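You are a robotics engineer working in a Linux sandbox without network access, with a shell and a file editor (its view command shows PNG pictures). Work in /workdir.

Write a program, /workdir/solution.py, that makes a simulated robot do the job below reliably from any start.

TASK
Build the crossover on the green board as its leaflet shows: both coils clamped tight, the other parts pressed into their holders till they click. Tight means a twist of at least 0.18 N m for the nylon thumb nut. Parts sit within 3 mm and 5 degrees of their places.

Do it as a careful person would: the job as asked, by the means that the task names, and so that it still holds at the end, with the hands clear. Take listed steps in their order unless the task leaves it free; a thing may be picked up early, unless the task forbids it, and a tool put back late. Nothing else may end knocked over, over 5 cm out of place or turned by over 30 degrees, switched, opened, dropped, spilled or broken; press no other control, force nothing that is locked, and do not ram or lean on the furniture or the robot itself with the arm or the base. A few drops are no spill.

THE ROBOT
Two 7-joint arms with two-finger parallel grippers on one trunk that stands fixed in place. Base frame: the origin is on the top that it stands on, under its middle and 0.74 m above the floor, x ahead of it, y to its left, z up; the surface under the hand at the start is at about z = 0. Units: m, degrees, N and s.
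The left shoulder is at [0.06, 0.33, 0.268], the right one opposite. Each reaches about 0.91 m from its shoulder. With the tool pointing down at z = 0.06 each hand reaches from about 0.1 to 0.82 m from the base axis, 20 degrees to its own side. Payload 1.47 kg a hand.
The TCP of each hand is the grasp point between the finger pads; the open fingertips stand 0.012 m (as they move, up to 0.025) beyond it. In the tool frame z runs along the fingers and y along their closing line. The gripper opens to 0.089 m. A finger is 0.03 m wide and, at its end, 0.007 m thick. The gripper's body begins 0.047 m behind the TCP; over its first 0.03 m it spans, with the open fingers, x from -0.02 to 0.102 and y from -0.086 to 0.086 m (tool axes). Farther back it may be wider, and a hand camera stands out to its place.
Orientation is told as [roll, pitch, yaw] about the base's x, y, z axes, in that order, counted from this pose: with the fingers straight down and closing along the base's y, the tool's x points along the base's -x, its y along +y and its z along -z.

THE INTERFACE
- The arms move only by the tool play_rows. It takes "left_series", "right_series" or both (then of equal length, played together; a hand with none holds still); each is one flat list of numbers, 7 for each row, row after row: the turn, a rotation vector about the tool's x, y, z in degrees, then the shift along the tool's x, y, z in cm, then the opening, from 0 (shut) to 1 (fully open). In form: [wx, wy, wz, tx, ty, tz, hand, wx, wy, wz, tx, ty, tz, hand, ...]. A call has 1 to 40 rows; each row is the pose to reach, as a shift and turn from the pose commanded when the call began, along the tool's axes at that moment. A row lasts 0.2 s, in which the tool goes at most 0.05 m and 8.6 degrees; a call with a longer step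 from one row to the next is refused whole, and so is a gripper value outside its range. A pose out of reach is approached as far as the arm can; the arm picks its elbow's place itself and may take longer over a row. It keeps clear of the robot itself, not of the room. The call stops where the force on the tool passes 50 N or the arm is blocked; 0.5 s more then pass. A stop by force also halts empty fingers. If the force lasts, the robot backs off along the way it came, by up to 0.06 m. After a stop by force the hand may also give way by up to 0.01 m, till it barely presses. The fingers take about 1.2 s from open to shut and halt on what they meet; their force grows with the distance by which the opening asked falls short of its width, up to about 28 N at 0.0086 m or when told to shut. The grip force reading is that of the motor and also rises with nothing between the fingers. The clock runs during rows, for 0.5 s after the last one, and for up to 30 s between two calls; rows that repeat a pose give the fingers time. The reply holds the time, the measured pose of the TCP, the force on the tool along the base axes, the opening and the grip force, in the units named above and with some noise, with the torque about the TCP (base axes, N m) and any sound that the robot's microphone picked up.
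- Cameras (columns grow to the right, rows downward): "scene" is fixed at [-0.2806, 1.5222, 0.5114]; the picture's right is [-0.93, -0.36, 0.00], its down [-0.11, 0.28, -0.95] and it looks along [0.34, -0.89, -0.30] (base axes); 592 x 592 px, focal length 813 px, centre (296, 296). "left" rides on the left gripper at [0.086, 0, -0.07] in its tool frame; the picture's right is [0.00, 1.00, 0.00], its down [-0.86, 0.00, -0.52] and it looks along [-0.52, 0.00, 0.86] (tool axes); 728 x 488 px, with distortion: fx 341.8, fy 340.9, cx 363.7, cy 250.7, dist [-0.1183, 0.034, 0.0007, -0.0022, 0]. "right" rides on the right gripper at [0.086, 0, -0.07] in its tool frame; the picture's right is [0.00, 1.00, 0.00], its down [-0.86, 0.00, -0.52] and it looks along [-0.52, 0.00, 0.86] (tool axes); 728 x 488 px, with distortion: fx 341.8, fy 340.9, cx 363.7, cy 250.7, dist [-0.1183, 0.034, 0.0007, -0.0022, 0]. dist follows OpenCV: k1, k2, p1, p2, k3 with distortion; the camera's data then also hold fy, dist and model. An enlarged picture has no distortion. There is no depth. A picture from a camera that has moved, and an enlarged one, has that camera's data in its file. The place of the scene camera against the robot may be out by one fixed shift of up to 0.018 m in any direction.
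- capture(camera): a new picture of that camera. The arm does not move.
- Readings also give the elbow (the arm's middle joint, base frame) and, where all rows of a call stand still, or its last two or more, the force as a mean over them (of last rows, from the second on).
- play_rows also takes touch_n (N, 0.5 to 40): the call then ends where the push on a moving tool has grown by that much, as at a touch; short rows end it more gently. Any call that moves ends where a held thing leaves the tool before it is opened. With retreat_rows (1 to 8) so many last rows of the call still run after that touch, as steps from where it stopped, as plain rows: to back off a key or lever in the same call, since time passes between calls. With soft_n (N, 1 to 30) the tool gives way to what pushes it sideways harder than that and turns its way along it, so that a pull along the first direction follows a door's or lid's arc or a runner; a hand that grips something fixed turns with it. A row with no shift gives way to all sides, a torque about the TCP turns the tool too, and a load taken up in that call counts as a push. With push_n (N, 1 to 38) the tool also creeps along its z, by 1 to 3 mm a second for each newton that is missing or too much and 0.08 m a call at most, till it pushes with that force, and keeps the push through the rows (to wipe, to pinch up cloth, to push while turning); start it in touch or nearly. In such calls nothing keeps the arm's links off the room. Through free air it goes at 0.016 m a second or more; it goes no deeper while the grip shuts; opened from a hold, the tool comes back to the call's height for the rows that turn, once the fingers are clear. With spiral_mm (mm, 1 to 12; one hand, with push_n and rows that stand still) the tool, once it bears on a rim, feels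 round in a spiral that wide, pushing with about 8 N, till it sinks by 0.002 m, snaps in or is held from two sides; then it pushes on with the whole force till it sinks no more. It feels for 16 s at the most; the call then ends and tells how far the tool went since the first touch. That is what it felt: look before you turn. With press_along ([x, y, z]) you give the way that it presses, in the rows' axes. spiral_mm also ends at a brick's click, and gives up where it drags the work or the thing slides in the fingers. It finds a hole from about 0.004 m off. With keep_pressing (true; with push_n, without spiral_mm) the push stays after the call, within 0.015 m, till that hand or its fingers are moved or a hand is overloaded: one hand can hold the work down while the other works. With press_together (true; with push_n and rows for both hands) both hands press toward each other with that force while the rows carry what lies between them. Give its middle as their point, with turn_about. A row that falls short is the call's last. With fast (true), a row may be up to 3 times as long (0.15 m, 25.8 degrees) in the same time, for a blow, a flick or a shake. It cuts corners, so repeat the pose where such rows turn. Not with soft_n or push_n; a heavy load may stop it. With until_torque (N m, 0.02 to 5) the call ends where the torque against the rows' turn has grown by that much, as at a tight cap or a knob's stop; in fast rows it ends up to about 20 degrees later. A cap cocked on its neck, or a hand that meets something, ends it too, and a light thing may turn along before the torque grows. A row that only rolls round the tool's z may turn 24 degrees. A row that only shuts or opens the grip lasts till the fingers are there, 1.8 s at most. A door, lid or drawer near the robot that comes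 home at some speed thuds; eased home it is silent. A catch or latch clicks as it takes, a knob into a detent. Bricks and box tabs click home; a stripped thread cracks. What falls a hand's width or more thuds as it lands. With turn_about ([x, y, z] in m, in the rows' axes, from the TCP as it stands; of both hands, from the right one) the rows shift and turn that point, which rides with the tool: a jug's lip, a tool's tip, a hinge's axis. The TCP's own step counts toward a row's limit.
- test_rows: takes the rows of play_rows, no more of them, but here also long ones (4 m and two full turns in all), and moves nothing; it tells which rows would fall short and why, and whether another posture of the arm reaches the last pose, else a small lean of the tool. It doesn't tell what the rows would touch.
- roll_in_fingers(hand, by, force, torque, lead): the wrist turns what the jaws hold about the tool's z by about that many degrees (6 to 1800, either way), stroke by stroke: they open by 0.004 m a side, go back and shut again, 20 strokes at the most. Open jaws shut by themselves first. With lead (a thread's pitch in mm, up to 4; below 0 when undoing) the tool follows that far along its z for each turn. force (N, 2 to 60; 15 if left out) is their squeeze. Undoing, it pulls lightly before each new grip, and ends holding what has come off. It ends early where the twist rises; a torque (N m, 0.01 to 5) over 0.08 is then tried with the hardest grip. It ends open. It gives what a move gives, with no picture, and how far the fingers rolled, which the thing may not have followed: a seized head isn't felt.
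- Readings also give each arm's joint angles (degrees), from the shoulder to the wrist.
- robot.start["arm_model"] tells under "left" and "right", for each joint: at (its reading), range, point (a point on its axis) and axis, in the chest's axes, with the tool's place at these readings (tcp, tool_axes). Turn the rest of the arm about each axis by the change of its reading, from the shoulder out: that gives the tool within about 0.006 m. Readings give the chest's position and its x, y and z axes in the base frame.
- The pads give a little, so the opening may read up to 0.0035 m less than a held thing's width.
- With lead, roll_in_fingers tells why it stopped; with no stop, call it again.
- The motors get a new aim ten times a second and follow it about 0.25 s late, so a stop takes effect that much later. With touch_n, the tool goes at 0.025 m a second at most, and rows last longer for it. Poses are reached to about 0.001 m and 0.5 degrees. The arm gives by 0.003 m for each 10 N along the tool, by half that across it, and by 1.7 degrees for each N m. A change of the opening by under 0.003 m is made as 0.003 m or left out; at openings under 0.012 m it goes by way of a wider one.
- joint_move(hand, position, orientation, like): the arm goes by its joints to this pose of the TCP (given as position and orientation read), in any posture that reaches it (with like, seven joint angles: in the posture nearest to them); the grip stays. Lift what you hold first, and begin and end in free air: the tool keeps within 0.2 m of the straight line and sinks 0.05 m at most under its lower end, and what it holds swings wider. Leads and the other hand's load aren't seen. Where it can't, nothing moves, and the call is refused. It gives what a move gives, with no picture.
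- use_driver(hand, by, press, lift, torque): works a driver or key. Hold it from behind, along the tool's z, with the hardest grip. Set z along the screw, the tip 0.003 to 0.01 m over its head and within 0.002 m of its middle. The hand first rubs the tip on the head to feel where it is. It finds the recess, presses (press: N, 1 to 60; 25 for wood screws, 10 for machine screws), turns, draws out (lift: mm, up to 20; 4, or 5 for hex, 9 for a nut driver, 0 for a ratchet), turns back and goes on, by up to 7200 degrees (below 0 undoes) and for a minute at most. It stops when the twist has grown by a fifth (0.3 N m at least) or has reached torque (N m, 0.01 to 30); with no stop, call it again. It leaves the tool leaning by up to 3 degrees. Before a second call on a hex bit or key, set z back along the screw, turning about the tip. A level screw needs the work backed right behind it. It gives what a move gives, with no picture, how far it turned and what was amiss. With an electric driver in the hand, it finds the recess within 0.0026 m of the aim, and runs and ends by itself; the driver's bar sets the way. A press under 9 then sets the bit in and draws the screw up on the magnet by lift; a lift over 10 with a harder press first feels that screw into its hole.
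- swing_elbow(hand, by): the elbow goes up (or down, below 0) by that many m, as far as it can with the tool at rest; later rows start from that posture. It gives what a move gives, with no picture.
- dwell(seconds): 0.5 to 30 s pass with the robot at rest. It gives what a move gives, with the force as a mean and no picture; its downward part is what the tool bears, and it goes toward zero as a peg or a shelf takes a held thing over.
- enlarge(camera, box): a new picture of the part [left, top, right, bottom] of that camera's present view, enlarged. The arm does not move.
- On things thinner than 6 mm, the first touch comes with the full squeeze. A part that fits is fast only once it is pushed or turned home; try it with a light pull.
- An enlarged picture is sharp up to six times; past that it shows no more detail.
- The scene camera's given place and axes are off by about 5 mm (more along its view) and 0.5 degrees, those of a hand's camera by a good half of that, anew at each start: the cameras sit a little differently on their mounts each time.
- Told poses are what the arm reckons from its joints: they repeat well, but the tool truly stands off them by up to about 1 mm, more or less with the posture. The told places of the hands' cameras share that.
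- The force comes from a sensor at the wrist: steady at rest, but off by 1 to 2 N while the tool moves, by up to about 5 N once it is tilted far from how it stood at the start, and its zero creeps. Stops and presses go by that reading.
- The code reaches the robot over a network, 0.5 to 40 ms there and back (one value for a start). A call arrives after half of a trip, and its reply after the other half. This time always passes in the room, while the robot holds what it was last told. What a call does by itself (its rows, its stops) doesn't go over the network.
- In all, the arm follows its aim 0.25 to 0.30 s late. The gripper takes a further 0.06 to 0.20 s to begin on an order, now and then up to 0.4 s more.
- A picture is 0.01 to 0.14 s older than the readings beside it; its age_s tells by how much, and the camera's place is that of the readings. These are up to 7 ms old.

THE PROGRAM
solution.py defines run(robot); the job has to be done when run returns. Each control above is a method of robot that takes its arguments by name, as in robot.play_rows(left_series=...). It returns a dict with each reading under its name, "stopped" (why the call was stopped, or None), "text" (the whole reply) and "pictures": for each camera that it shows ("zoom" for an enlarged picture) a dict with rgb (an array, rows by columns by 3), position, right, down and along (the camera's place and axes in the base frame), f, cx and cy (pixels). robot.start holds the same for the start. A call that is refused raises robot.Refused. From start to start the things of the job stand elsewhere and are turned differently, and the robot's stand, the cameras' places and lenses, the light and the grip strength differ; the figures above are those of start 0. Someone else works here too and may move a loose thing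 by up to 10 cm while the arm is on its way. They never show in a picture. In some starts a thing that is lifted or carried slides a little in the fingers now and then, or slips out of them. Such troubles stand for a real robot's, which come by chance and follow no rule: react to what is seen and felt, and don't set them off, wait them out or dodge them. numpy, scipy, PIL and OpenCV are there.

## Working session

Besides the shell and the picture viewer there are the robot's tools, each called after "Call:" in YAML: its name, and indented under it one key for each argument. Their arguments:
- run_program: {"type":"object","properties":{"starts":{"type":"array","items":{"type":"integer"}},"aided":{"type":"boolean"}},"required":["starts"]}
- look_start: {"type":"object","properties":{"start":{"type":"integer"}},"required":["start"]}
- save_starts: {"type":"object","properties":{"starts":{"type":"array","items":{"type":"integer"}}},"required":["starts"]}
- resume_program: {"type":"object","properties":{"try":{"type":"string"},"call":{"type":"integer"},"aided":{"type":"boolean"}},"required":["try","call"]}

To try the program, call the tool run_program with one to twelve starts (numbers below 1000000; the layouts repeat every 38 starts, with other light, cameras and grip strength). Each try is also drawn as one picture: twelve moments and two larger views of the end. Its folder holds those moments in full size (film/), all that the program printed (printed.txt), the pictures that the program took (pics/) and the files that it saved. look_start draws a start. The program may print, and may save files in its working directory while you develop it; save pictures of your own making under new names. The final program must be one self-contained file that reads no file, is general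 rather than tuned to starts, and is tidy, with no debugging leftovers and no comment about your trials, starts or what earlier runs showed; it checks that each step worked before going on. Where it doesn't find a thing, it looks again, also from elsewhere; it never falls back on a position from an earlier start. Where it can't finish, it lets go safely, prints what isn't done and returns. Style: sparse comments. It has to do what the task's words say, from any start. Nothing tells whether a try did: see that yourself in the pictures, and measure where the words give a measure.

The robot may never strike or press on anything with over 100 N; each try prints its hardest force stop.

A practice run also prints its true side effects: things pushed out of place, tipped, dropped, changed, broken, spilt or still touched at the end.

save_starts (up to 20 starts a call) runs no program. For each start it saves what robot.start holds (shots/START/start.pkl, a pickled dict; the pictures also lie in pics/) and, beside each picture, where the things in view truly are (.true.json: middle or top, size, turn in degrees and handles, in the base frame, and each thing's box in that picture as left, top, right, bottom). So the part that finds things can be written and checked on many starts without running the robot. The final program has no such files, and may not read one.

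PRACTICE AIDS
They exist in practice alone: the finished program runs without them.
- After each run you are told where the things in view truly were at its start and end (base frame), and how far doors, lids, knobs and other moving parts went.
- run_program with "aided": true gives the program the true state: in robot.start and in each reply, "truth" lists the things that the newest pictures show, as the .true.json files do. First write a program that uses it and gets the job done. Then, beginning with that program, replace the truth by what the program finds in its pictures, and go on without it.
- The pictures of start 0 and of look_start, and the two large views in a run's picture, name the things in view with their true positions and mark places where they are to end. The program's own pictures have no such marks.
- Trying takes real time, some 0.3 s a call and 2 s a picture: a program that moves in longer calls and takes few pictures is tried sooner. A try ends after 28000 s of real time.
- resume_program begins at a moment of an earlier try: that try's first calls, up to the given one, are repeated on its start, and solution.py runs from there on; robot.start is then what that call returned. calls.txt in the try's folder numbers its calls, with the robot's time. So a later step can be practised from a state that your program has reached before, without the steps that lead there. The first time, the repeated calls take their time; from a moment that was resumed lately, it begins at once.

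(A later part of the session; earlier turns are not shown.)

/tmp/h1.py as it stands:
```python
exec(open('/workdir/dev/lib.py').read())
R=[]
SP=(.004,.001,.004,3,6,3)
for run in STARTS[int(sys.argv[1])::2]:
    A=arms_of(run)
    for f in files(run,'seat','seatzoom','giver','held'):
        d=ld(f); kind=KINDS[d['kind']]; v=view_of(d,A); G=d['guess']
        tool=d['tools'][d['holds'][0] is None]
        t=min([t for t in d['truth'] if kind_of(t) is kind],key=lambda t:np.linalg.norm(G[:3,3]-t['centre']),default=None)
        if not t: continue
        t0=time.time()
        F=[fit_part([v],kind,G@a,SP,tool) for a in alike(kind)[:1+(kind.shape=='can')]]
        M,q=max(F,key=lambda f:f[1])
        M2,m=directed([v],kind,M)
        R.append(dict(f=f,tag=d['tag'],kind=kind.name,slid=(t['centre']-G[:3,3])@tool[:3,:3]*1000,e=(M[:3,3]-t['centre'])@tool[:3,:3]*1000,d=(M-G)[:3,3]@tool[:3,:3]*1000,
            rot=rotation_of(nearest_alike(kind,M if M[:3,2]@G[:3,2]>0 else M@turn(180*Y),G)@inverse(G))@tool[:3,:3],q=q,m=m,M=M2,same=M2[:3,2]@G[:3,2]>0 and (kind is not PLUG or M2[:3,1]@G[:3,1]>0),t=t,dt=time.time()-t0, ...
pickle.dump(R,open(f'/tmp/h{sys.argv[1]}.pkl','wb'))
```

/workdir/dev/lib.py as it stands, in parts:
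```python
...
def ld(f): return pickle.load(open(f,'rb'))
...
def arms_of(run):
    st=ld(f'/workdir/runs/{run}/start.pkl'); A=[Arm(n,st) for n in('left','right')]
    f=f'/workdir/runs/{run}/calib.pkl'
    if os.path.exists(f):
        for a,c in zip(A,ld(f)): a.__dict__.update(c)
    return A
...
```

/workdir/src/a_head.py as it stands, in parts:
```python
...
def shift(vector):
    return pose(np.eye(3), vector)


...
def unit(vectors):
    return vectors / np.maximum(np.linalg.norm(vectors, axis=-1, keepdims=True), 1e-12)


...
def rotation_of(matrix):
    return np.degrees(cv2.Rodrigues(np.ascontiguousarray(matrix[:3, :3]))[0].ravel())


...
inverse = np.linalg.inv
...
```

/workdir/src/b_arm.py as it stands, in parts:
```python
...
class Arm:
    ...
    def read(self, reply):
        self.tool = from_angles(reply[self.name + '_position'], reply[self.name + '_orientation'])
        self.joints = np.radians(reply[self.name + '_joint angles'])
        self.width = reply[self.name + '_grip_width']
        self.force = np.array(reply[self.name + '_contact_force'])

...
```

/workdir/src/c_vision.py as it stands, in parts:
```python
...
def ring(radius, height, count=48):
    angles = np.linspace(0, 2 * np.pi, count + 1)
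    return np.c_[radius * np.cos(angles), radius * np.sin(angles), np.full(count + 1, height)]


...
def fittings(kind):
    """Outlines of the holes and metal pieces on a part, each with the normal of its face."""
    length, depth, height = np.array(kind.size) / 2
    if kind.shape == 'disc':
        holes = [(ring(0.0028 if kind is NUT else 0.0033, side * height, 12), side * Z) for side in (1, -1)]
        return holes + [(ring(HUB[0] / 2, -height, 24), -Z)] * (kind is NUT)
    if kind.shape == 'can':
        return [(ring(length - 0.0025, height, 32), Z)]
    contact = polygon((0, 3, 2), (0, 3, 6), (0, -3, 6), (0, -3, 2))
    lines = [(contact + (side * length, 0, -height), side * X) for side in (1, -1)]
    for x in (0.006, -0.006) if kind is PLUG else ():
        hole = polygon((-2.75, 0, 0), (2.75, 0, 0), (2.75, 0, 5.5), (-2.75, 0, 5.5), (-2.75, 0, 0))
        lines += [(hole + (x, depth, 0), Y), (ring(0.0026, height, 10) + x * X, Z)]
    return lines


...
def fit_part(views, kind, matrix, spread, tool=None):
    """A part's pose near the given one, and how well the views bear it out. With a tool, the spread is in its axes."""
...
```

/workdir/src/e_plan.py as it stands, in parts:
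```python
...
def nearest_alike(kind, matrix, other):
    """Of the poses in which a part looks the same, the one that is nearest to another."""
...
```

View /workdir/view/a.jpg

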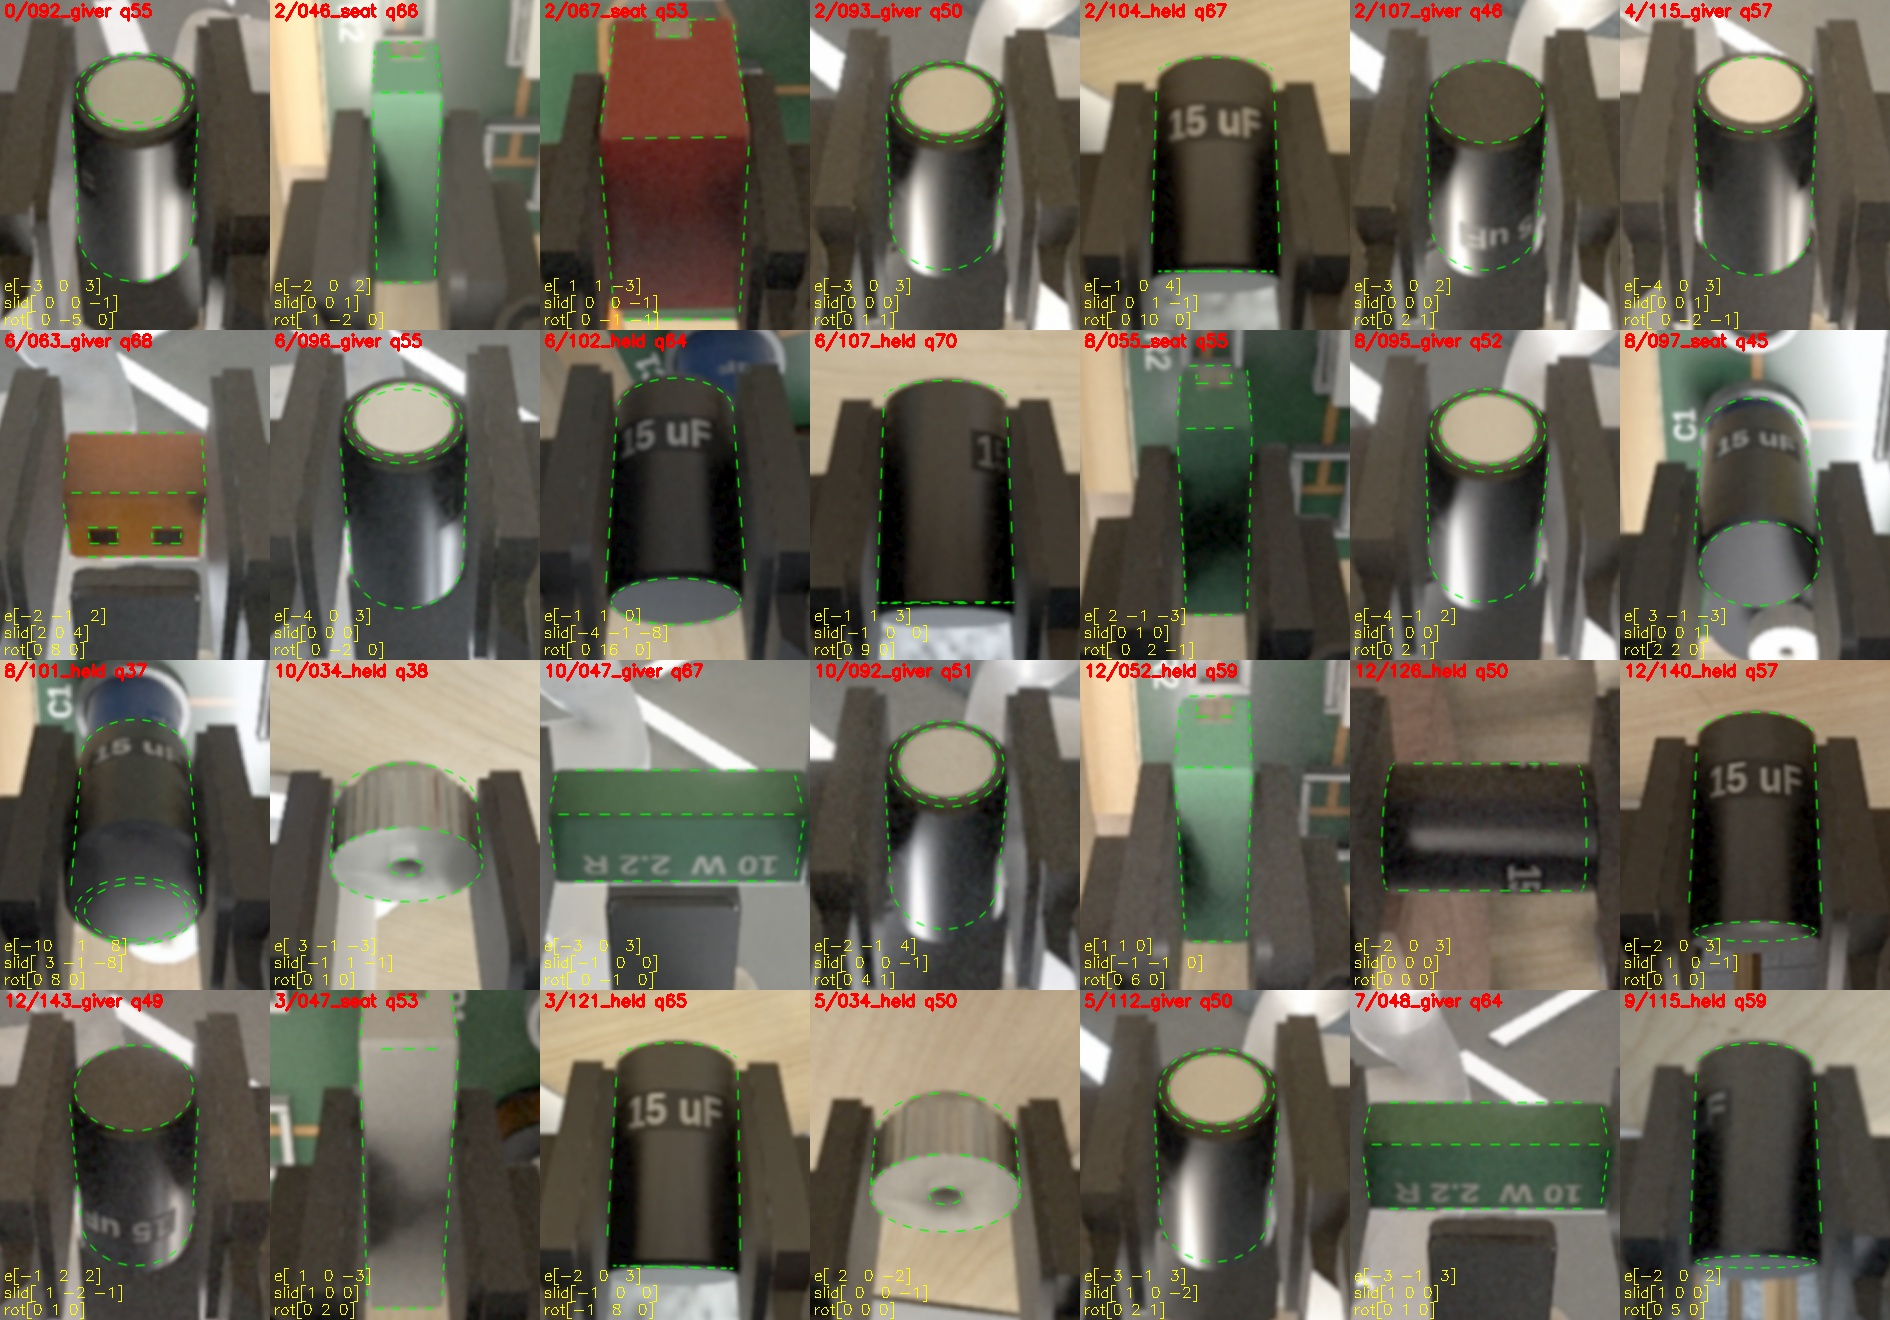

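```bash
cd /workdir && cat >> src/c_vision.py <<'E'


def fit_held(view, kind, matrix, tool):
    """A held part's pose; it is taken to have turned, or to have moved along the line of sight, only on good evidence."""
    moved, quality = fit_part([view], kind, matrix, (0.004, 0.001, 0.004, 0, 0, 0), tool)
    turned, better = fit_part([view], kind, matrix, (0.004, 0.001, 0.004, 3, 6, 3), tool)
    turned = nearest_alike(kind, turned, matrix)
    if better > quality + 0.03 and np.linalg.norm(rotation_of(inverse(matrix) @ turned)) > 3.5:
        moved, quality = turned, better
    ray, stiffness = unit(moved[:3, 3] - view.eye), np.array((1, 1, 0.15))
    return shift(-ray * (ray * stiffness) @ (moved - matrix)[:3, 3] / (ray * stiffness @ ray + 0.4)) @ moved, quality


def nearest_on_ray(eye, point, other_eye, other_point):
    ways = np.column_stack([point - eye, other_eye - other_point])
    return eye + ways[:, 0] * np.linalg.lstsq(ways, other_eye - eye, rcond=None)[0][0]
E
python3 - <<'E'
p='/workdir/src/c_vision.py'; s=open(p).read()
s=s.replace("""    return shift(-ray * (ray * stiffness) @ (moved - matrix)[:3, 3] / (ray * stiffness @ ray + 0.4)) @ moved, quality
""","""    back = (ray * stiffness) @ (matrix - moved)[:3, 3] / ((ray * stiffness) @ ray + 0.4)
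    return shift(ray * back) @ moved, quality
""")
s=s.replace("(ring(0.0026, height, 10) + x * X, Z)","(ring(0.0026, height + 0.0003, 10) + x * X, Z)")
open(p,'w').write(s)
E
sed -i "s/F=\[fit_part(\[v\],kind,G@a,SP,tool)/F=[fit_held(v,kind,G@a,tool)/; s/'seat','seatzoom','giver','held'/'seat','giver','held','taker'/" /tmp/h1.py; (python3 /tmp/h1.py 0 & python3 /tmp/h1.py 1; wait); python3 /tmp/h2.py | grep -v "^seatzoom" | cut -c1-140
cat > /tmp/h6.py <<'E'
exec(open('/workdir/dev/lib.py').read())
np.set_printoptions(precision=1,floatmode='fixed',sign=' ')
R=ld('/tmp/h0.pkl')+ld('/tmp/h1.pkl'); E={}
for o in R:
    if o['tag']!='taker' and np.linalg.norm(o['rot'])>.1 or 3<o['t']['tilt']<177 and o['tag']in('seat','giver'): print(o['f'].split('/')[3][9:]+'/'+o['f'].split('/')[-1][:-4],o['kind'],o['rot'],o['t']['tilt'],'%.0f'%o['tilt'])
for g,t in zip(R,R[1:]):
    if g['tag']=='giver' and t['tag']=='taker':
        A=arms_of(g['f'].split('/')[3]); dg,dt=ld(g['f']),ld(t['f'])
        eg=(dg['tool']@A[dg['arm']=='right'].mount)[:3,3]; et=(dt['tool']@A[dt['arm']=='right'].mount)[:3,3]
        p=nearest_on_ray(et,t['M'][:3,3],eg,g['M'][:3,3]); q=nearest_on_ray(eg,g['M'][:3,3],et,t['M'][:3,3])
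        E.setdefault(g['kind'],[]).append(np.r_[(p-t['t']['centre'])@dg['tool'][:3,:3],(q-t['t']['centre'])@dg['tool'][:3,:3]]*1000)
for k,e in E.items(): print(k,np.mean(e,0),np.std(e,0),np.abs(e).max(0))
E
python3 /tmp/h6.py
```

```text
0.11914945919630623
seat
  large coil        13 e [ 0.0  0.0 -0.8] sd [ 0.4  0.7  0.3] max [ 1.0  1.5  1.4] rot [ 0.0  0.0  0.0] [ 0.0  0.0  0.0] q [ 48  56] m 
  small coil        14 e [-0.1 -0.2 -0.5] sd [ 0.6  0.6  0.5] max [ 1.3  1.3  1.5] rot [ 0.0  0.0  0.0] [ 0.0  0.0  0.0] q [ 45  52] m 
  thumb nut         28 e [ 0.0 -0.1 -0.6] sd [ 0.7  0.5  0.5] max [ 1.6  1.7  1.8] rot [ 0.0  0.0  0.0] [ 0.0  0.0  0.0] q [ 24  35] m 
  white resistor    13 e [-0.2 -0.0 -0.6] sd [ 0.5  0.7  0.5] max [ 1.3  1.8  1.3] rot [ 0.0  0.0  0.0] [ 0.0  0.0  0.0] q [ 47  55] m [ 5.0
  green resistor    15 e [-0.5  0.0 -0.1] sd [ 0.8  0.7  0.9] max [ 1.6  1.5  2.2] rot [ 0.0  0.0  0.0] [ 0.0  1.3  0.0] q [ 40  57] m [ 4.0
  plug              24 e [-0.4  0.0 -0.1] sd [ 0.6  0.5  0.6] max [ 1.4  1.6  1.2] rot [ 0.0  0.0  0.0] [ 0.9  0.2  0.1] q [ 56  63] m [-0.0
  red capacitor     12 e [-0.2  0.1 -0.3] sd [ 0.5  0.5  0.5] max [ 0.9  1.1  1.1] rot [ 0.0  0.0  0.0] [ 0.0  0.0  0.0] q [ 48  56] m [ 8.0
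  yellow capacitor  12 e [-0.2  0.0 -0.5] sd [ 0.8  0.6  0.6] max [ 1.3  1.8  1.7] rot [ 0.0  0.0  0.0] [ 1.1  0.2  0.1] q [ 56  64] m [ 7.0
  blue capacitor    21 e [ 0.1  0.2 -0.6] sd [ 0.5  0.4  0.5] max [ 1.0  0.8  1.6] rot [ 0.0  0.0  0.0] [ 0.0  0.0  0.0] q [ 38  56] m [-40.
  black capacitor   30 e [-0.5  0.2 -0.1] sd [ 0.9  0.5  1.3] max [ 2.8  1.4  4.0] rot [ 0.0  0.0  0.0] [ 0.5  1.1  0.0] q [ 40  49] m [-44.
giver
  white resistor    13 e [-0.5  0.2 -0.2] sd [ 0.8  0.4  0.6] max [ 1.8  0.9  1.3] rot [ 0.0  0.0  0.0] [ 0.7  0.6  0.6] q [ 51  57] m [ 39.
  green resistor    12 e [-0.8  0.3  0.1] sd [ 0.6  0.4  0.9] max [ 1.8  0.8  1.6] rot [ 0.0  0.0  0.0] [ 1.0  1.4  0.6] q [ 50  62] m [ 26.
  plug              24 e [-0.9  0.0 -0.2] sd [ 0.7  0.5  0.6] max [ 2.2  1.3  1.3] rot [ 0.0  0.0  0.0] [ 0.5  2.2  0.5] q [ 54  63] m [ 14.
  red capacitor     12 e [-0.7  0.1  0.3] sd [ 0.6  0.6  0.7] max [ 1.3  1.7  1.5] rot [ 0.0  0.0  0.0] [ 0.6  0.7  0.3] q [ 55  63] m [ 22.
  yellow capacitor  12 e [-0.9 -0.2  0.2] sd [ 0.7  0.8  0.4] max [ 2.3  2.4  0.6] rot [ 0.0  0.0  0.0] [ 0.2  1.0  0.1] q [ 55  63] m [ 22.
  blue capacitor    16 e [-0.0  0.1 -0.1] sd [ 0.3  0.4  0.5] max [ 0.5  1.2  1.3] rot [ 0.0  0.0  0.0] [ 0.0  0.0  0.0] q [ 48  56] m [-32.
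  black capacitor   19 e [-0.8 -0.1  0.3] sd [ 0.6  0.6  0.6] max [ 2.1  2.4  1.8] rot [ 0.0  0.0  0.0] [ 0.0  1.9  0.2] q [ 41  48] m [-35.
taker
  white resistor    13 e [-0.8  0.4  0.1] sd [ 0.7  0.5  0.4] max [ 1.8  1.4  0.8] rot [ 0.0  0.0  0.0] [ 0.1  1.0  0.4] q [ 50  57] m [-2.0
  green resistor    12 e [-1.0  0.5  0.3] sd [ 1.0  0.5  0.6] max [ 4.4  1.7  1.0] rot [ 0.0  0.0  0.0] [ 0.0  0.0  0.0] q [ 47  58] m [-2.0
  plug              24 e [-0.2 -0.0 -0.1] sd [ 0.7  0.6  0.4] max [ 1.6  1.5  0.8] rot [ 0.0  0.0  0.0] [ 0.2  1.3  1.0] q [ 52  61] m [-0.0
  red capacitor     12 e [-0.9  0.3 -0.0] sd [ 1.0  0.6  0.4] max [ 3.2  1.2  1.1] rot [ 0.0  0.0  0.0] [ 0.0  0.0  0.0] q [ 55  57] m [-4.0
  yellow capacitor  12 e [-0.6  0.4 -0.1] sd [ 0.8  0.8  0.4] max [ 2.1  2.3  1.0] rot [ 0.0  0.0  0.0] [ 0.2  0.8  1.3] q [ 49  60] m [-1.0
  blue capacitor    16 e [-1.8  0.1  0.0] sd [ 0.8  0.4  0.4] max [ 2.7  0.8  0.9] rot [-0.0  0.4 -4.3] [ 0.0  0.9  2.0] q [ 47  52] m [-30.
  black capacitor   19 e [-0.4  0.1 -0.2] sd [ 2.1  0.7  0.3] max [ 3.5  1.3  0.7] rot [ 0.0  0.2  0.0] [ 0.0  1.1  4.8] q [ 41  50] m [-34.
held
  thumb nut          7 e [ 0.3 -0.2 -0.7] sd [ 0.3  0.5  0.3] max [ 0.6  1.1  0.8] rot [ 0.0  0.0  0.0] [ 0.0  0.0  0.0] q [ 27  37] m 
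  white resistor     3 e [-0.7  0.3 -0.5] sd [ 1.1  0.7  0.2] max [ 1.6  1.0  0.9] rot [ 0.0  0.0  0.0] [ 0.0  0.0  0.0] q [ 59  60] m [ 34.
  green resistor     2 e [ 0.3  0.8 -0.0] sd [ 0.5  0.5  0.1] max [ 0.8  1.3  0.1] rot [ 0.0  2.8  0.0] [ 0.0  2.8  0.0] q [ 55  57] m [  6.
  plug              13 e [-0.3 -0.1  0.4] sd [ 0.5  0.4  0.5] max [ 1.6  1.0  1.2] rot [ 0.0  0.0  0.0] [ 0.1  0.9  0.1] q [ 61  68] m [ 4.0
  red capacitor      5 e [ 0.2  0.1 -0.6] sd [ 0.1  0.4  0.4] max [ 0.3  0.9  1.0] rot [ 0.0  0.0  0.0] [ 0.0  0.0  0.0] q [ 62  65] m [  1.
  yellow capacitor   2 e [-0.1  1.3  0.9] sd [ 0.1  0.2  0.3] max [ 0.1  1.5  1.2] rot [ 0.0  0.0  0.0] [ 0.0  0.0  0.0] q [ 63  64] m [ 14.
  blue capacitor    16 e [ 0.3  0.2 -0.2] sd [ 0.4  0.5  0.6] max [ 0.9  1.4  1.7] rot [ 0.0  0.0  0.0] [ 0.1  1.7  0.0] q [ 46  60] m [-32.
  black capacitor   23 e [-0.5  0.3  0.4] sd [ 1.4  0.4  1.2] max [ 6.3  1.0  4.1] rot [ 0.0  0.0  0.0] [ 0.1  4.5  0.3] q [ 37  55] m [-39.
0/092_giver black capacitor [-0.0 -4.9 -0.1] 180 175
2/093_giver black capacitor [ 0.0 -4.4 -0.5] 180 175
2/104_held black capacitor [-0.1 10.5  0.1] 180 169
2/109_seat black capacitor [ 2.3  5.0  0.0] 1 174
4/059_held plug [ 0.2  3.6 -0.2] 90 93
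4/062_giver plug [ 0.7 -3.5  0.3] 0 4
4/106_held blue capacitor [ 0.2  5.0 -0.1] 180 5
6/048_giver green resistor [-0.0  3.7  0.1] 1 4
6/063_giver plug [ 0.4  8.1  0.3] 9 8
6/065_seat plug [ 4.7  1.2  0.4] 6 5
6/102_held black capacitor [ 0.2 15.7 -0.0] 164 164
6/107_held black capacitor [ 0.0  8.8 -0.0] 180 171
6/110_giver black capacitor [ 0.0  0.0  0.0] 4 0
8/101_held black capacitor [ 0.1  7.8 -0.0] 169 8
8/107_seat black capacitor [ 1.2  4.2  0.0] 0 176
10/053_giver plug [-0.1 -3.5  0.1] 0 4
10/092_giver black capacitor [ 0.0 -4.2 -0.3] 179 176
12/046_giver green resistor [-1.3  3.9 -1.2] 0 4
12/050_seat green resistor [ 0.2  5.4  0.2] 6 5
12/052_held green resistor [ 0.0  5.5  0.0] 6 6
12/080_giver yellow capacitor [ 0.6 -3.4  0.4] 0 3
12/129_giver black capacitor [ 0.0 -5.0 -0.7] 180 175
1/074_giver yellow capacitor [ 0.0  0.0  0.0] 4 0
1/076_seat yellow capacitor [ 4.0  0.6  0.3] 5 4
3/045_giver white resistor [-2.5 -2.3 -2.1] 0 3
3/121_held black capacitor [-0.7  8.1  0.4] 180 172
5/061_giver plug [-2.4 -3.1 -1.9] 0 4
5/103_held blue capacitor [-0.1  5.3  0.1] 180 175
9/052_giver green resistor [-3.4  0.4 -1.8] 0 2
9/070_giver plug [-1.0 -4.5 -1.1] 0 5
9/079_giver red capacitor [-2.1 -2.6 -1.0] 1 3
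9/101_held black capacitor [ 0.0 -3.6  1.5] 90 93
white resistor [-0.6  0.3  0.0 -0.6  0.1 -0.0] [ 0.6  0.4  0.4  0.4  0.4  0.5] [ 1.6  1.4  0.8  1.5  0.9  1.0]
green resistor [-0.8  0.2  0.1 -0.8  0.2  0.1] [ 0.8  0.6  0.6  0.6  0.4  0.7] [ 2.9  1.1  1.0  2.0  0.8  1.2]
plug [-0.7  0.2 -0.1 -0.8 -0.1 -0.3] [ 0.5  0.6  0.4  0.5  0.5  0.4] [ 2.1  1.5  0.8  2.3  1.3  1.1]
red capacitor [-0.8  0.1  0.2 -0.6  0.2  0.3] [ 0.7  0.6  0.4  0.6  0.6  0.5] [ 2.2  1.3  1.1  1.7  1.7  1.5]
yellow capacitor [-0.4  0.3 -0.1 -0.5  0.0 -0.2] [ 0.7  0.5  0.4  0.7  0.8  0.6] [ 1.3  1.6  1.0  1.3  2.4  1.2]
blue capacitor [-1.0 -0.2  0.1 -0.7  0.3  0.4] [ 0.5  0.4  0.4  0.4  0.4  0.6] [ 1.9  0.9  0.9  1.5  1.2  1.4]
black capacitor [-0.5 -0.1 -0.1 -0.5 -0.0  0.0] [ 1.3  1.0  0.3  0.8  0.6  0.8] [ 2.3  1.8  0.7  1.8  2.4  2.0]
```

```bash
cd /workdir && wc -l src/*.py dev/*.py && cat build.py probe.sh
```

```text
   174 src/a_head.py
   141 src/b_arm.py
   486 src/c_vision.py
   224 src/d_motion.py
   253 src/e_plan.py
   199 src/g_build.py
    85 dev/aided.py
    55 dev/base0.py
    25 dev/e1.py
    32 dev/e2.py
    36 dev/e3.py
    16 dev/e4.py
    28 dev/e5.py
    24 dev/e6.py
    11 dev/e7.py
    50 dev/fitboard.py
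     6 dev/index.py
    28 dev/kin0.py
    54 dev/lib.py
    22 dev/log.py
    56 dev/offline.py
    10 dev/p1.py
    33 dev/p2.py
    21 dev/p3.py
    34 dev/survey0.py
    17 dev/truth.py
    20 dev/vis0.py
    39 dev/x0.py
  2179 total
import sys
mode=sys.argv[1]
S=lambda *f:''.join(open('/workdir/'+x).read() for x in f)
if mode=='aided':
    s=S('src/a_head.py','src/b_arm.py','src/d_motion.py','src/e_plan.py','dev/truth.py','dev/log.py','dev/aided.py','src/g_build.py')
open('/workdir/solution.py','w').write(s)
compile(s,'solution.py','exec')
#!/bin/bash
# probe.sh file : builds solution.py = sources + probe file (defines run)
cat src/a_head.py src/b_arm.py src/c_vision.py src/d_motion.py src/e_plan.py dev/truth.py dev/log.py > solution.py
python3 - <<F >> solution.py
import pickle
s=pickle.load(open('/workdir/${2:-runs/014_start1}/start.pkl','rb'))
print('MODEL=',{k:s[k] for k in ('arm_model','chest position')})
F
cat $1 >> solution.py
```

```bash
cd /workdir && cat src/a_head.py src/b_arm.py
```

```text
"""Builds the loudspeaker crossover in the order of its leaflet.

Coils and nuts are put on with one hand. The other parts lie on their backs, so one hand
picks each up and holds it upright for the other, which presses it into its holder.
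"""
from collections import namedtuple
from dataclasses import dataclass
from functools import cached_property
from itertools import product

import cv2
import numpy as np
from scipy.sparse.csgraph import dijkstra

X, Y, Z = np.eye(3)
MM = 0.001
OPEN = 0.089

# A part's axes: x along its length, y out of its labelled face, z up as it stands on the board.
Kind = namedtuple('Kind', 'name shape size colour')
LARGE_COIL = Kind('large coil', 'disc', (0.058, 0.058, 0.028), 'coil')
SMALL_COIL = Kind('small coil', 'disc', (0.044, 0.044, 0.020), 'coil')
NUT = Kind('thumb nut', 'disc', (0.026, 0.026, 0.016), 'white')
WHITE_RESISTOR = Kind('white resistor', 'box', (0.060, 0.014, 0.019), 'white')
GREEN_RESISTOR = Kind('green resistor', 'box', (0.046, 0.012, 0.018), 'green')
PLUG = Kind('plug', 'box', (0.026, 0.014, 0.022), 'orange')
RED_FILM = Kind('red capacitor', 'box', (0.042, 0.022, 0.032), 'red')
YELLOW_FILM = Kind('yellow capacitor', 'box', (0.032, 0.016, 0.026), 'yellow')
BLUE_CAN = Kind('blue capacitor', 'can', (0.030, 0.030, 0.046), 'blue')
BLACK_CAN = Kind('black capacitor', 'can', (0.022, 0.022, 0.036), 'black')

# Places on the board, from the middle of its top; x runs toward the row of the coils.
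Step = namedtuple('Step', 'kind label place')
STEPS = [
    Step(LARGE_COIL, 'L1', (0.035, 0.080, 0)),
    Step(SMALL_COIL, 'L2', (0.042, -0.088, 0)),
    Step(NUT, 'L1', (0.035, 0.080, LARGE_COIL.size[2])),
    Step(NUT, 'L2', (0.042, -0.088, SMALL_COIL.size[2])),
    Step(WHITE_RESISTOR, 'R1', (-0.008, -0.008, 0)),
    Step(GREEN_RESISTOR, 'R2', (-0.052, -0.008, 0)),
    Step(PLUG, 'IN', (-0.064, 0.088, 0)),
    Step(PLUG, 'OUT', (-0.056, -0.088, 0)),
    Step(RED_FILM, 'C3', (-0.026, 0.078, 0)),
    Step(YELLOW_FILM, 'C4', (-0.012, -0.086, 0)),
    Step(BLUE_CAN, 'C1', (0.046, 0.012, 0)),
    Step(BLACK_CAN, 'C2', (0.046, -0.036, 0)),
]
BOARD_TOP = 0.021
BOARD_HALF = (0.079, 0.124)
STUD_OVER_COIL = 0.009
RIM_HEIGHT = {'box': 0.006, 'can': 0.008}
RIM_WIDTH = {'box': 0.0035, 'can': 0.00405}
NUT_TORQUE = 0.25
LEAFLET_SIZE = (0.42, 0.297)
LEAFLET_LEAN = 26.5
SURVEY_FLOOR = 0.28
MOVES_PER_STEP = 24


class Trouble(Exception):
    """A step went wrong and may be tried again."""


class NoWay(Trouble):
    """An arm cannot get where it was sent."""


class Stuck(Exception):
    """The job cannot go on."""


@dataclass(eq=False)
class Thing:
    kind: Kind
    pose: np.ndarray
    seated: bool = False
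    lost: bool = False


# ---------------------------------------------------------------- geometry

def pose(rotation, position):
    matrix = np.eye(4)
    matrix[:3, :3], matrix[:3, 3] = rotation, position
    return matrix


def shift(vector):
    return pose(np.eye(3), vector)


def turn(degrees):
    return pose(cv2.Rodrigues(np.radians(np.asarray(degrees, float)))[0], 0)


def frame(x, z, position):
    return pose(np.column_stack([x, np.cross(z, x), z]), position)


def heading(degrees):
    return turn(degrees * Z)[:3, 0]


def downward(position, yaw):
    return frame(-heading(yaw), -Z, position)


def unit(vectors):
    return vectors / np.maximum(np.linalg.norm(vectors, axis=-1, keepdims=True), 1e-12)


def onto(direction, other):
    return turn(unit(np.cross(direction, other)) * np.degrees(np.arccos(np.clip(direction @ other, -1, 1))))


def placed(matrix, points):
    return np.asarray(points) @ matrix[:3, :3].T + matrix[:3, 3]


def rotation_of(matrix):
    return np.degrees(cv2.Rodrigues(np.ascontiguousarray(matrix[:3, :3]))[0].ravel())


def from_angles(position, angles):
    roll, pitch, yaw = angles
    return shift(position) @ turn(yaw * Z) @ turn(pitch * Y) @ turn(roll * X) @ downward(0, 0)


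def to_angles(tool):
    rest = tool @ downward(0, 0)
    yaw = np.degrees(np.arctan2(rest[1, 0], rest[0, 0]))
    rest = turn(-yaw * Z) @ rest
    roll, pitch = np.degrees(np.arctan2([-rest[1, 2], -rest[2, 0]], [rest[1, 1], rest[0, 0]]))
    return [float(roll), float(pitch), float(yaw)]


inverse = np.linalg.inv
Solid = namedtuple('Solid', 'pose half round')


def block(matrix, size, rounded=False):
    half = np.array(size) / 2
    return Solid(matrix, half, half[0] * rounded)


def solid_of(kind, matrix):
    return block(matrix, kind.size, kind.shape != 'box')


def distances(points, solids):
    """Distance of each point from each solid, zero inside."""
    frames = inverse([solid.pose for solid in solids]).astype(np.float32)
    radius = np.float32([solid.round for solid in solids])
    core = np.float32([solid.half - (solid.round, solid.round, 0) for solid in solids])
    flat = np.float32(points).reshape(-1, 3)
    x, y, z = (np.maximum(np.abs(flat @ frames[:, i, :3].T + frames[:, i, 3]) - core[:, i], 0) ** 2 for i in range(3))
    return np.sqrt(np.maximum(np.sqrt(x + y) - radius, 0) ** 2 + z).reshape(*np.shape(points)[:-1], len(solids))


def ball_gaps(middles, radii, others, other_radii):
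    """Least gap between two sets of balls, for each row of the first."""
    squares = (middles ** 2).sum(2)[..., None] + (others ** 2).sum(2)[:, None] - 2 * middles @ others.transpose(0, 2, 1)
    return ((np.sqrt(np.abs(squares)) - other_radii).min(2) - radii).min(1)


def reach_along(kind, matrix, direction):
    """How far a part extends from its middle in a direction."""
    local = np.abs(direction @ matrix[:3, :3]) * kind.size / 2
    return local.sum() if kind.shape == 'box' else np.hypot(*local[:2]) + local[2]


def grip_width(kind, hold):
    return 2 * reach_along(kind, np.eye(4), hold[:3, 1])


# ---------------------------------------------------------------- the robot

FINGER_HALF = 0.015
CAMERA_MOUNT = pose(np.column_stack([Y, unit(np.array([-0.857, 0, -0.515])), unit(np.array([-0.515, 0, 0.857]))]),
                    (0.086, 0, -0.07))
TRUNK = [
    block(shift((0, 0, 0.025)), (0.102, 0.102, 0.05), True),
    block(shift((0, 0, 0.07)), (0.08, 0.08, 0.04), True),
    block(shift((-0.024, 0, 0.098)), (0.205, 0.068, 0.036)),
    block(shift((-0.01, 0, 0.1)) @ turn(-13 * Y) @ shift(0.4 * Z), (0.056, 0.056, 0.8), True),
]


def fingertip(width):
    """How far the fingertips stand beyond the TCP at this opening."""
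    return np.sqrt(0.055 ** 2 - (width / 2 - 0.0085) ** 2) - 0.0295


def hand_balls(width):
    """Balls (x, y, z, radius) in the tool's frame that cover the hand."""
    tip, side = fingertip(width), width / 2
    half = [(x, side + 0.0035, tip - back, 0.0035)
            for x in (-0.0115, -0.004, 0.004, 0.0115) for back in (0.0035, 0.011)]
    half += [(x, side + 0.007, tip - back, 0.008) for x in (-0.008, 0.008) for back in (0.024, 0.037)]
    half += [(0, side + 0.013, tip - 0.05, 0.015), (0, side + 0.021, -0.048, 0.019), (0, side + 0.021, -0.068, 0.021),
             (0, 0.025, -0.095, 0.04), (0, 0.012, -0.13, 0.044), (0.086, 0.011, -0.068, 0.022)]
    middle = [(0.075, 0, -0.1, 0.02), (0.055, 0, -0.13, 0.02), (0, 0, -0.17, 0.045), (0, 0, -0.22, 0.047),
              (0, 0, -0.26, 0.05)]
    return np.vstack([half, np.multiply(half, (1, -1, 1, 1)), middle])


class Arm:
    LINK_RADII = np.array([0.06, 0.06, 0.06, 0.058, 0.056, 0.056, 0.054, 0.056, 0.056, 0.052, 0.04, 0.046, 0.052])
    UPPER_ARM, WRIST = 5, 10
    SEEDS = np.radians([(0, 0, swivel, 120, *wrist, 0) for swivel in (0, 25, -25, 55, -55)
                        for wrist in ((0, 55), (160 * np.sign(-swivel or 1), -35))])

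    def __init__(self, name, start):
        model, chest = start['arm_model'][name], np.array(start['chest position'])
        self.name = name
        self.axes = unit(np.array(model['axis']))
        self.points = np.array(model['point']) + chest
        self.at = np.radians(model['at'])
        self.low, self.high = np.radians(model['range']).T
        u, _, v = np.linalg.svd(np.transpose(model['tool_axes']))
        self.tool_at = pose(u @ v, np.array(model['tcp']) + chest)
        self.cross = np.cross(np.eye(3), self.axes[:, None])
        self.base = self.points[0] * (1, 1, 0)
        self.side = np.sign(self.base[1])
        self.pedestal = [block(shift(self.base + 0.006 * Z), (0.128, 0.128, 0.012), True),
                         block(shift(self.base + 0.12 * Z), (0.135, 0.135, 0.24), True),
                         block(shift(self.base + (-0.065, 0, 0.03)), (0.06, 0.07, 0.06))]
        self.mount = CAMERA_MOUNT
        self.load = self.hold = None
        self.read(start)
        self.aim, self.opening = self.tool, min(self.width, OPEN)
        self.rest_pose = downward((0.24, 0.54 * self.side, 0.4), 170 * self.side)
        self.rest = self.postures(self.rest_pose[None])[0][0]

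    def read(self, reply):
        self.tool = from_angles(reply[self.name + '_position'], reply[self.name + '_orientation'])
        self.joints = np.radians(reply[self.name + '_joint angles'])
        self.width = reply[self.name + '_grip_width']
        self.force = np.array(reply[self.name + '_contact_force'])

    def forward(self, joints):
        angles = (joints - self.at)[..., None, None]
        turns = np.eye(3) + np.sin(angles) * self.cross + (1 - np.cos(angles)) * (self.cross @ self.cross)
        chain = np.tile(np.eye(4), (len(joints), 1, 1))
        axes, points = np.empty((2, len(joints), 7, 3))
        for i in range(7):
            axes[:, i] = chain[:, :3, :3] @ self.axes[i]
            points[:, i] = chain[:, :3, :3] @ self.points[i] + chain[:, :3, 3]
            chain[:, :3, :3] = chain[:, :3, :3] @ turns[:, i]
            chain[:, :3, 3] = points[:, i] - chain[:, :3, :3] @ self.points[i]
        return chain @ self.tool_at, axes, points

    @staticmethod
    def least_motion(columns, error):
        error = error * 0.1 / np.maximum(np.linalg.norm(error, axis=1, keepdims=True), 0.1)
        normal = columns.transpose(0, 2, 1) @ columns + 2e-4 * np.eye(6)
        return (columns @ np.linalg.solve(normal, error[..., None]))[..., 0]

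    def follow(self, goals, joints, rounds=6):
        """Postures that rows lead to from these, and whether they reach the goals."""
        for _ in range(rounds):
            tools, axes, points = self.forward(joints)
            twist = np.cross(tools[:, :3, :3], goals[:, :3, :3], axis=1).sum(2)
            error = np.hstack([goals[:, :3, 3] - tools[:, :3, 3], 0.1 * twist])
            columns = np.dstack([np.cross(axes, tools[:, None, :3, 3] - points), 0.2 * axes])
            joints = joints + self.least_motion(columns, error)
        return joints, (np.linalg.norm(error, axis=1) < MM) & self.in_range(joints)

    def in_range(self, joints):
        return ((joints > self.low + 0.04) & (joints < self.high - 0.04)).all(-1)

    @staticmethod
    def awkwardness(joints):
        """Grows with a swivelled elbow, a rolled forearm, a stretched arm and a wrist near its singularity."""
        return (0.6 * np.abs(joints[:, 2]) + 0.4 * np.abs(joints[:, 4]) + 2 * np.maximum(0.9 - joints[:, 3], 0)
                + 4 * np.maximum(0.35 - np.abs(np.sin(joints[:, 5])), 0))

    def postures(self, goals):
        """All postures found for the goals, and the goal that each belongs to."""
        lines, line_of = np.unique(goals[:, :3, 2:].round(5) + 0.0, axis=0, return_inverse=True)
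        seeds = len(self.SEEDS)
        lines, joints = np.repeat(lines, seeds, 0), np.tile(self.SEEDS, (len(lines), 1))
        wrist = lines[..., 1] - 0.25 * lines[..., 0] - self.base
        joints[:, 0] = np.arctan2(wrist[:, 1], wrist[:, 0]) * self.axes[0, 2] - joints[:, 2]
        for _ in range(20):
            tools, axes, points = self.forward(joints)
            pointing = tools[:, None, :3, 2]
            error = np.hstack([lines[..., 1] - tools[:, :3, 3], 0.2 * (lines[..., 0] - pointing[:, 0])])
            columns = np.dstack([np.cross(axes, tools[:, None, :3, 3] - points), 0.2 * np.cross(axes, pointing)])
            columns[:, 2] = 0
            joints = joints + self.least_motion(columns, error)
        index = np.repeat(np.arange(len(goals)), seeds)
        rows = line_of.ravel()[index] * seeds + np.tile(np.arange(seeds), len(goals))
        have, want, joints = tools[rows, :3, 0], goals[index, :3, 0], joints[rows]
        joints[:, 6] += np.arctan2((np.cross(have, want) * axes[rows, 6]).sum(1), (have * want).sum(1))
        joints = (joints + np.pi) % (2 * np.pi) - np.pi
        found = (np.linalg.norm(error[rows], axis=1) < 0.5 * MM) & self.in_range(joints)
        return joints[found], index[found]

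    def balls(self, joints, width):
        """Middles and radii of balls that cover the links (first) and the hand."""
        tools, axes, points = self.forward(joints)
        shoulder, elbow, wrist = points[:, 1], points[:, 3], points[:, 5]
        bend = wrist + axes[:, 4] * ((elbow - wrist) * axes[:, 4]).sum(1, keepdims=True) * 0.72
        upper, fore, outer = points[:, 2] - shoulder, wrist - bend, self.side * axes
        links = [shoulder, shoulder - 0.075 * outer[:, 1], shoulder + 0.27 * upper - 0.055 * outer[:, 1],
                 shoulder + 0.5 * upper - 0.01 * outer[:, 1], shoulder + 0.75 * upper, elbow, elbow + 0.07 * outer[:, 3],
                 (elbow + bend) / 2 + 0.05 * outer[:, 3], bend, bend + 0.33 * fore,
                 bend + 0.68 * fore + 0.055 * outer[:, 5], wrist + 0.055 * outer[:, 5], wrist]
        hand = hand_balls(width)
        if self.load:
            hand = np.vstack([hand, [*inverse(self.hold)[:3, 3], np.linalg.norm(self.load.kind.size) / 2]])
        middles = hand[:, :3] @ tools[:, :3, :3].transpose(0, 2, 1) + tools[:, None, :3, 3]
        return np.hstack([np.stack(links, 1), middles]), np.r_[self.LINK_RADII, hand[:, 3]]
```

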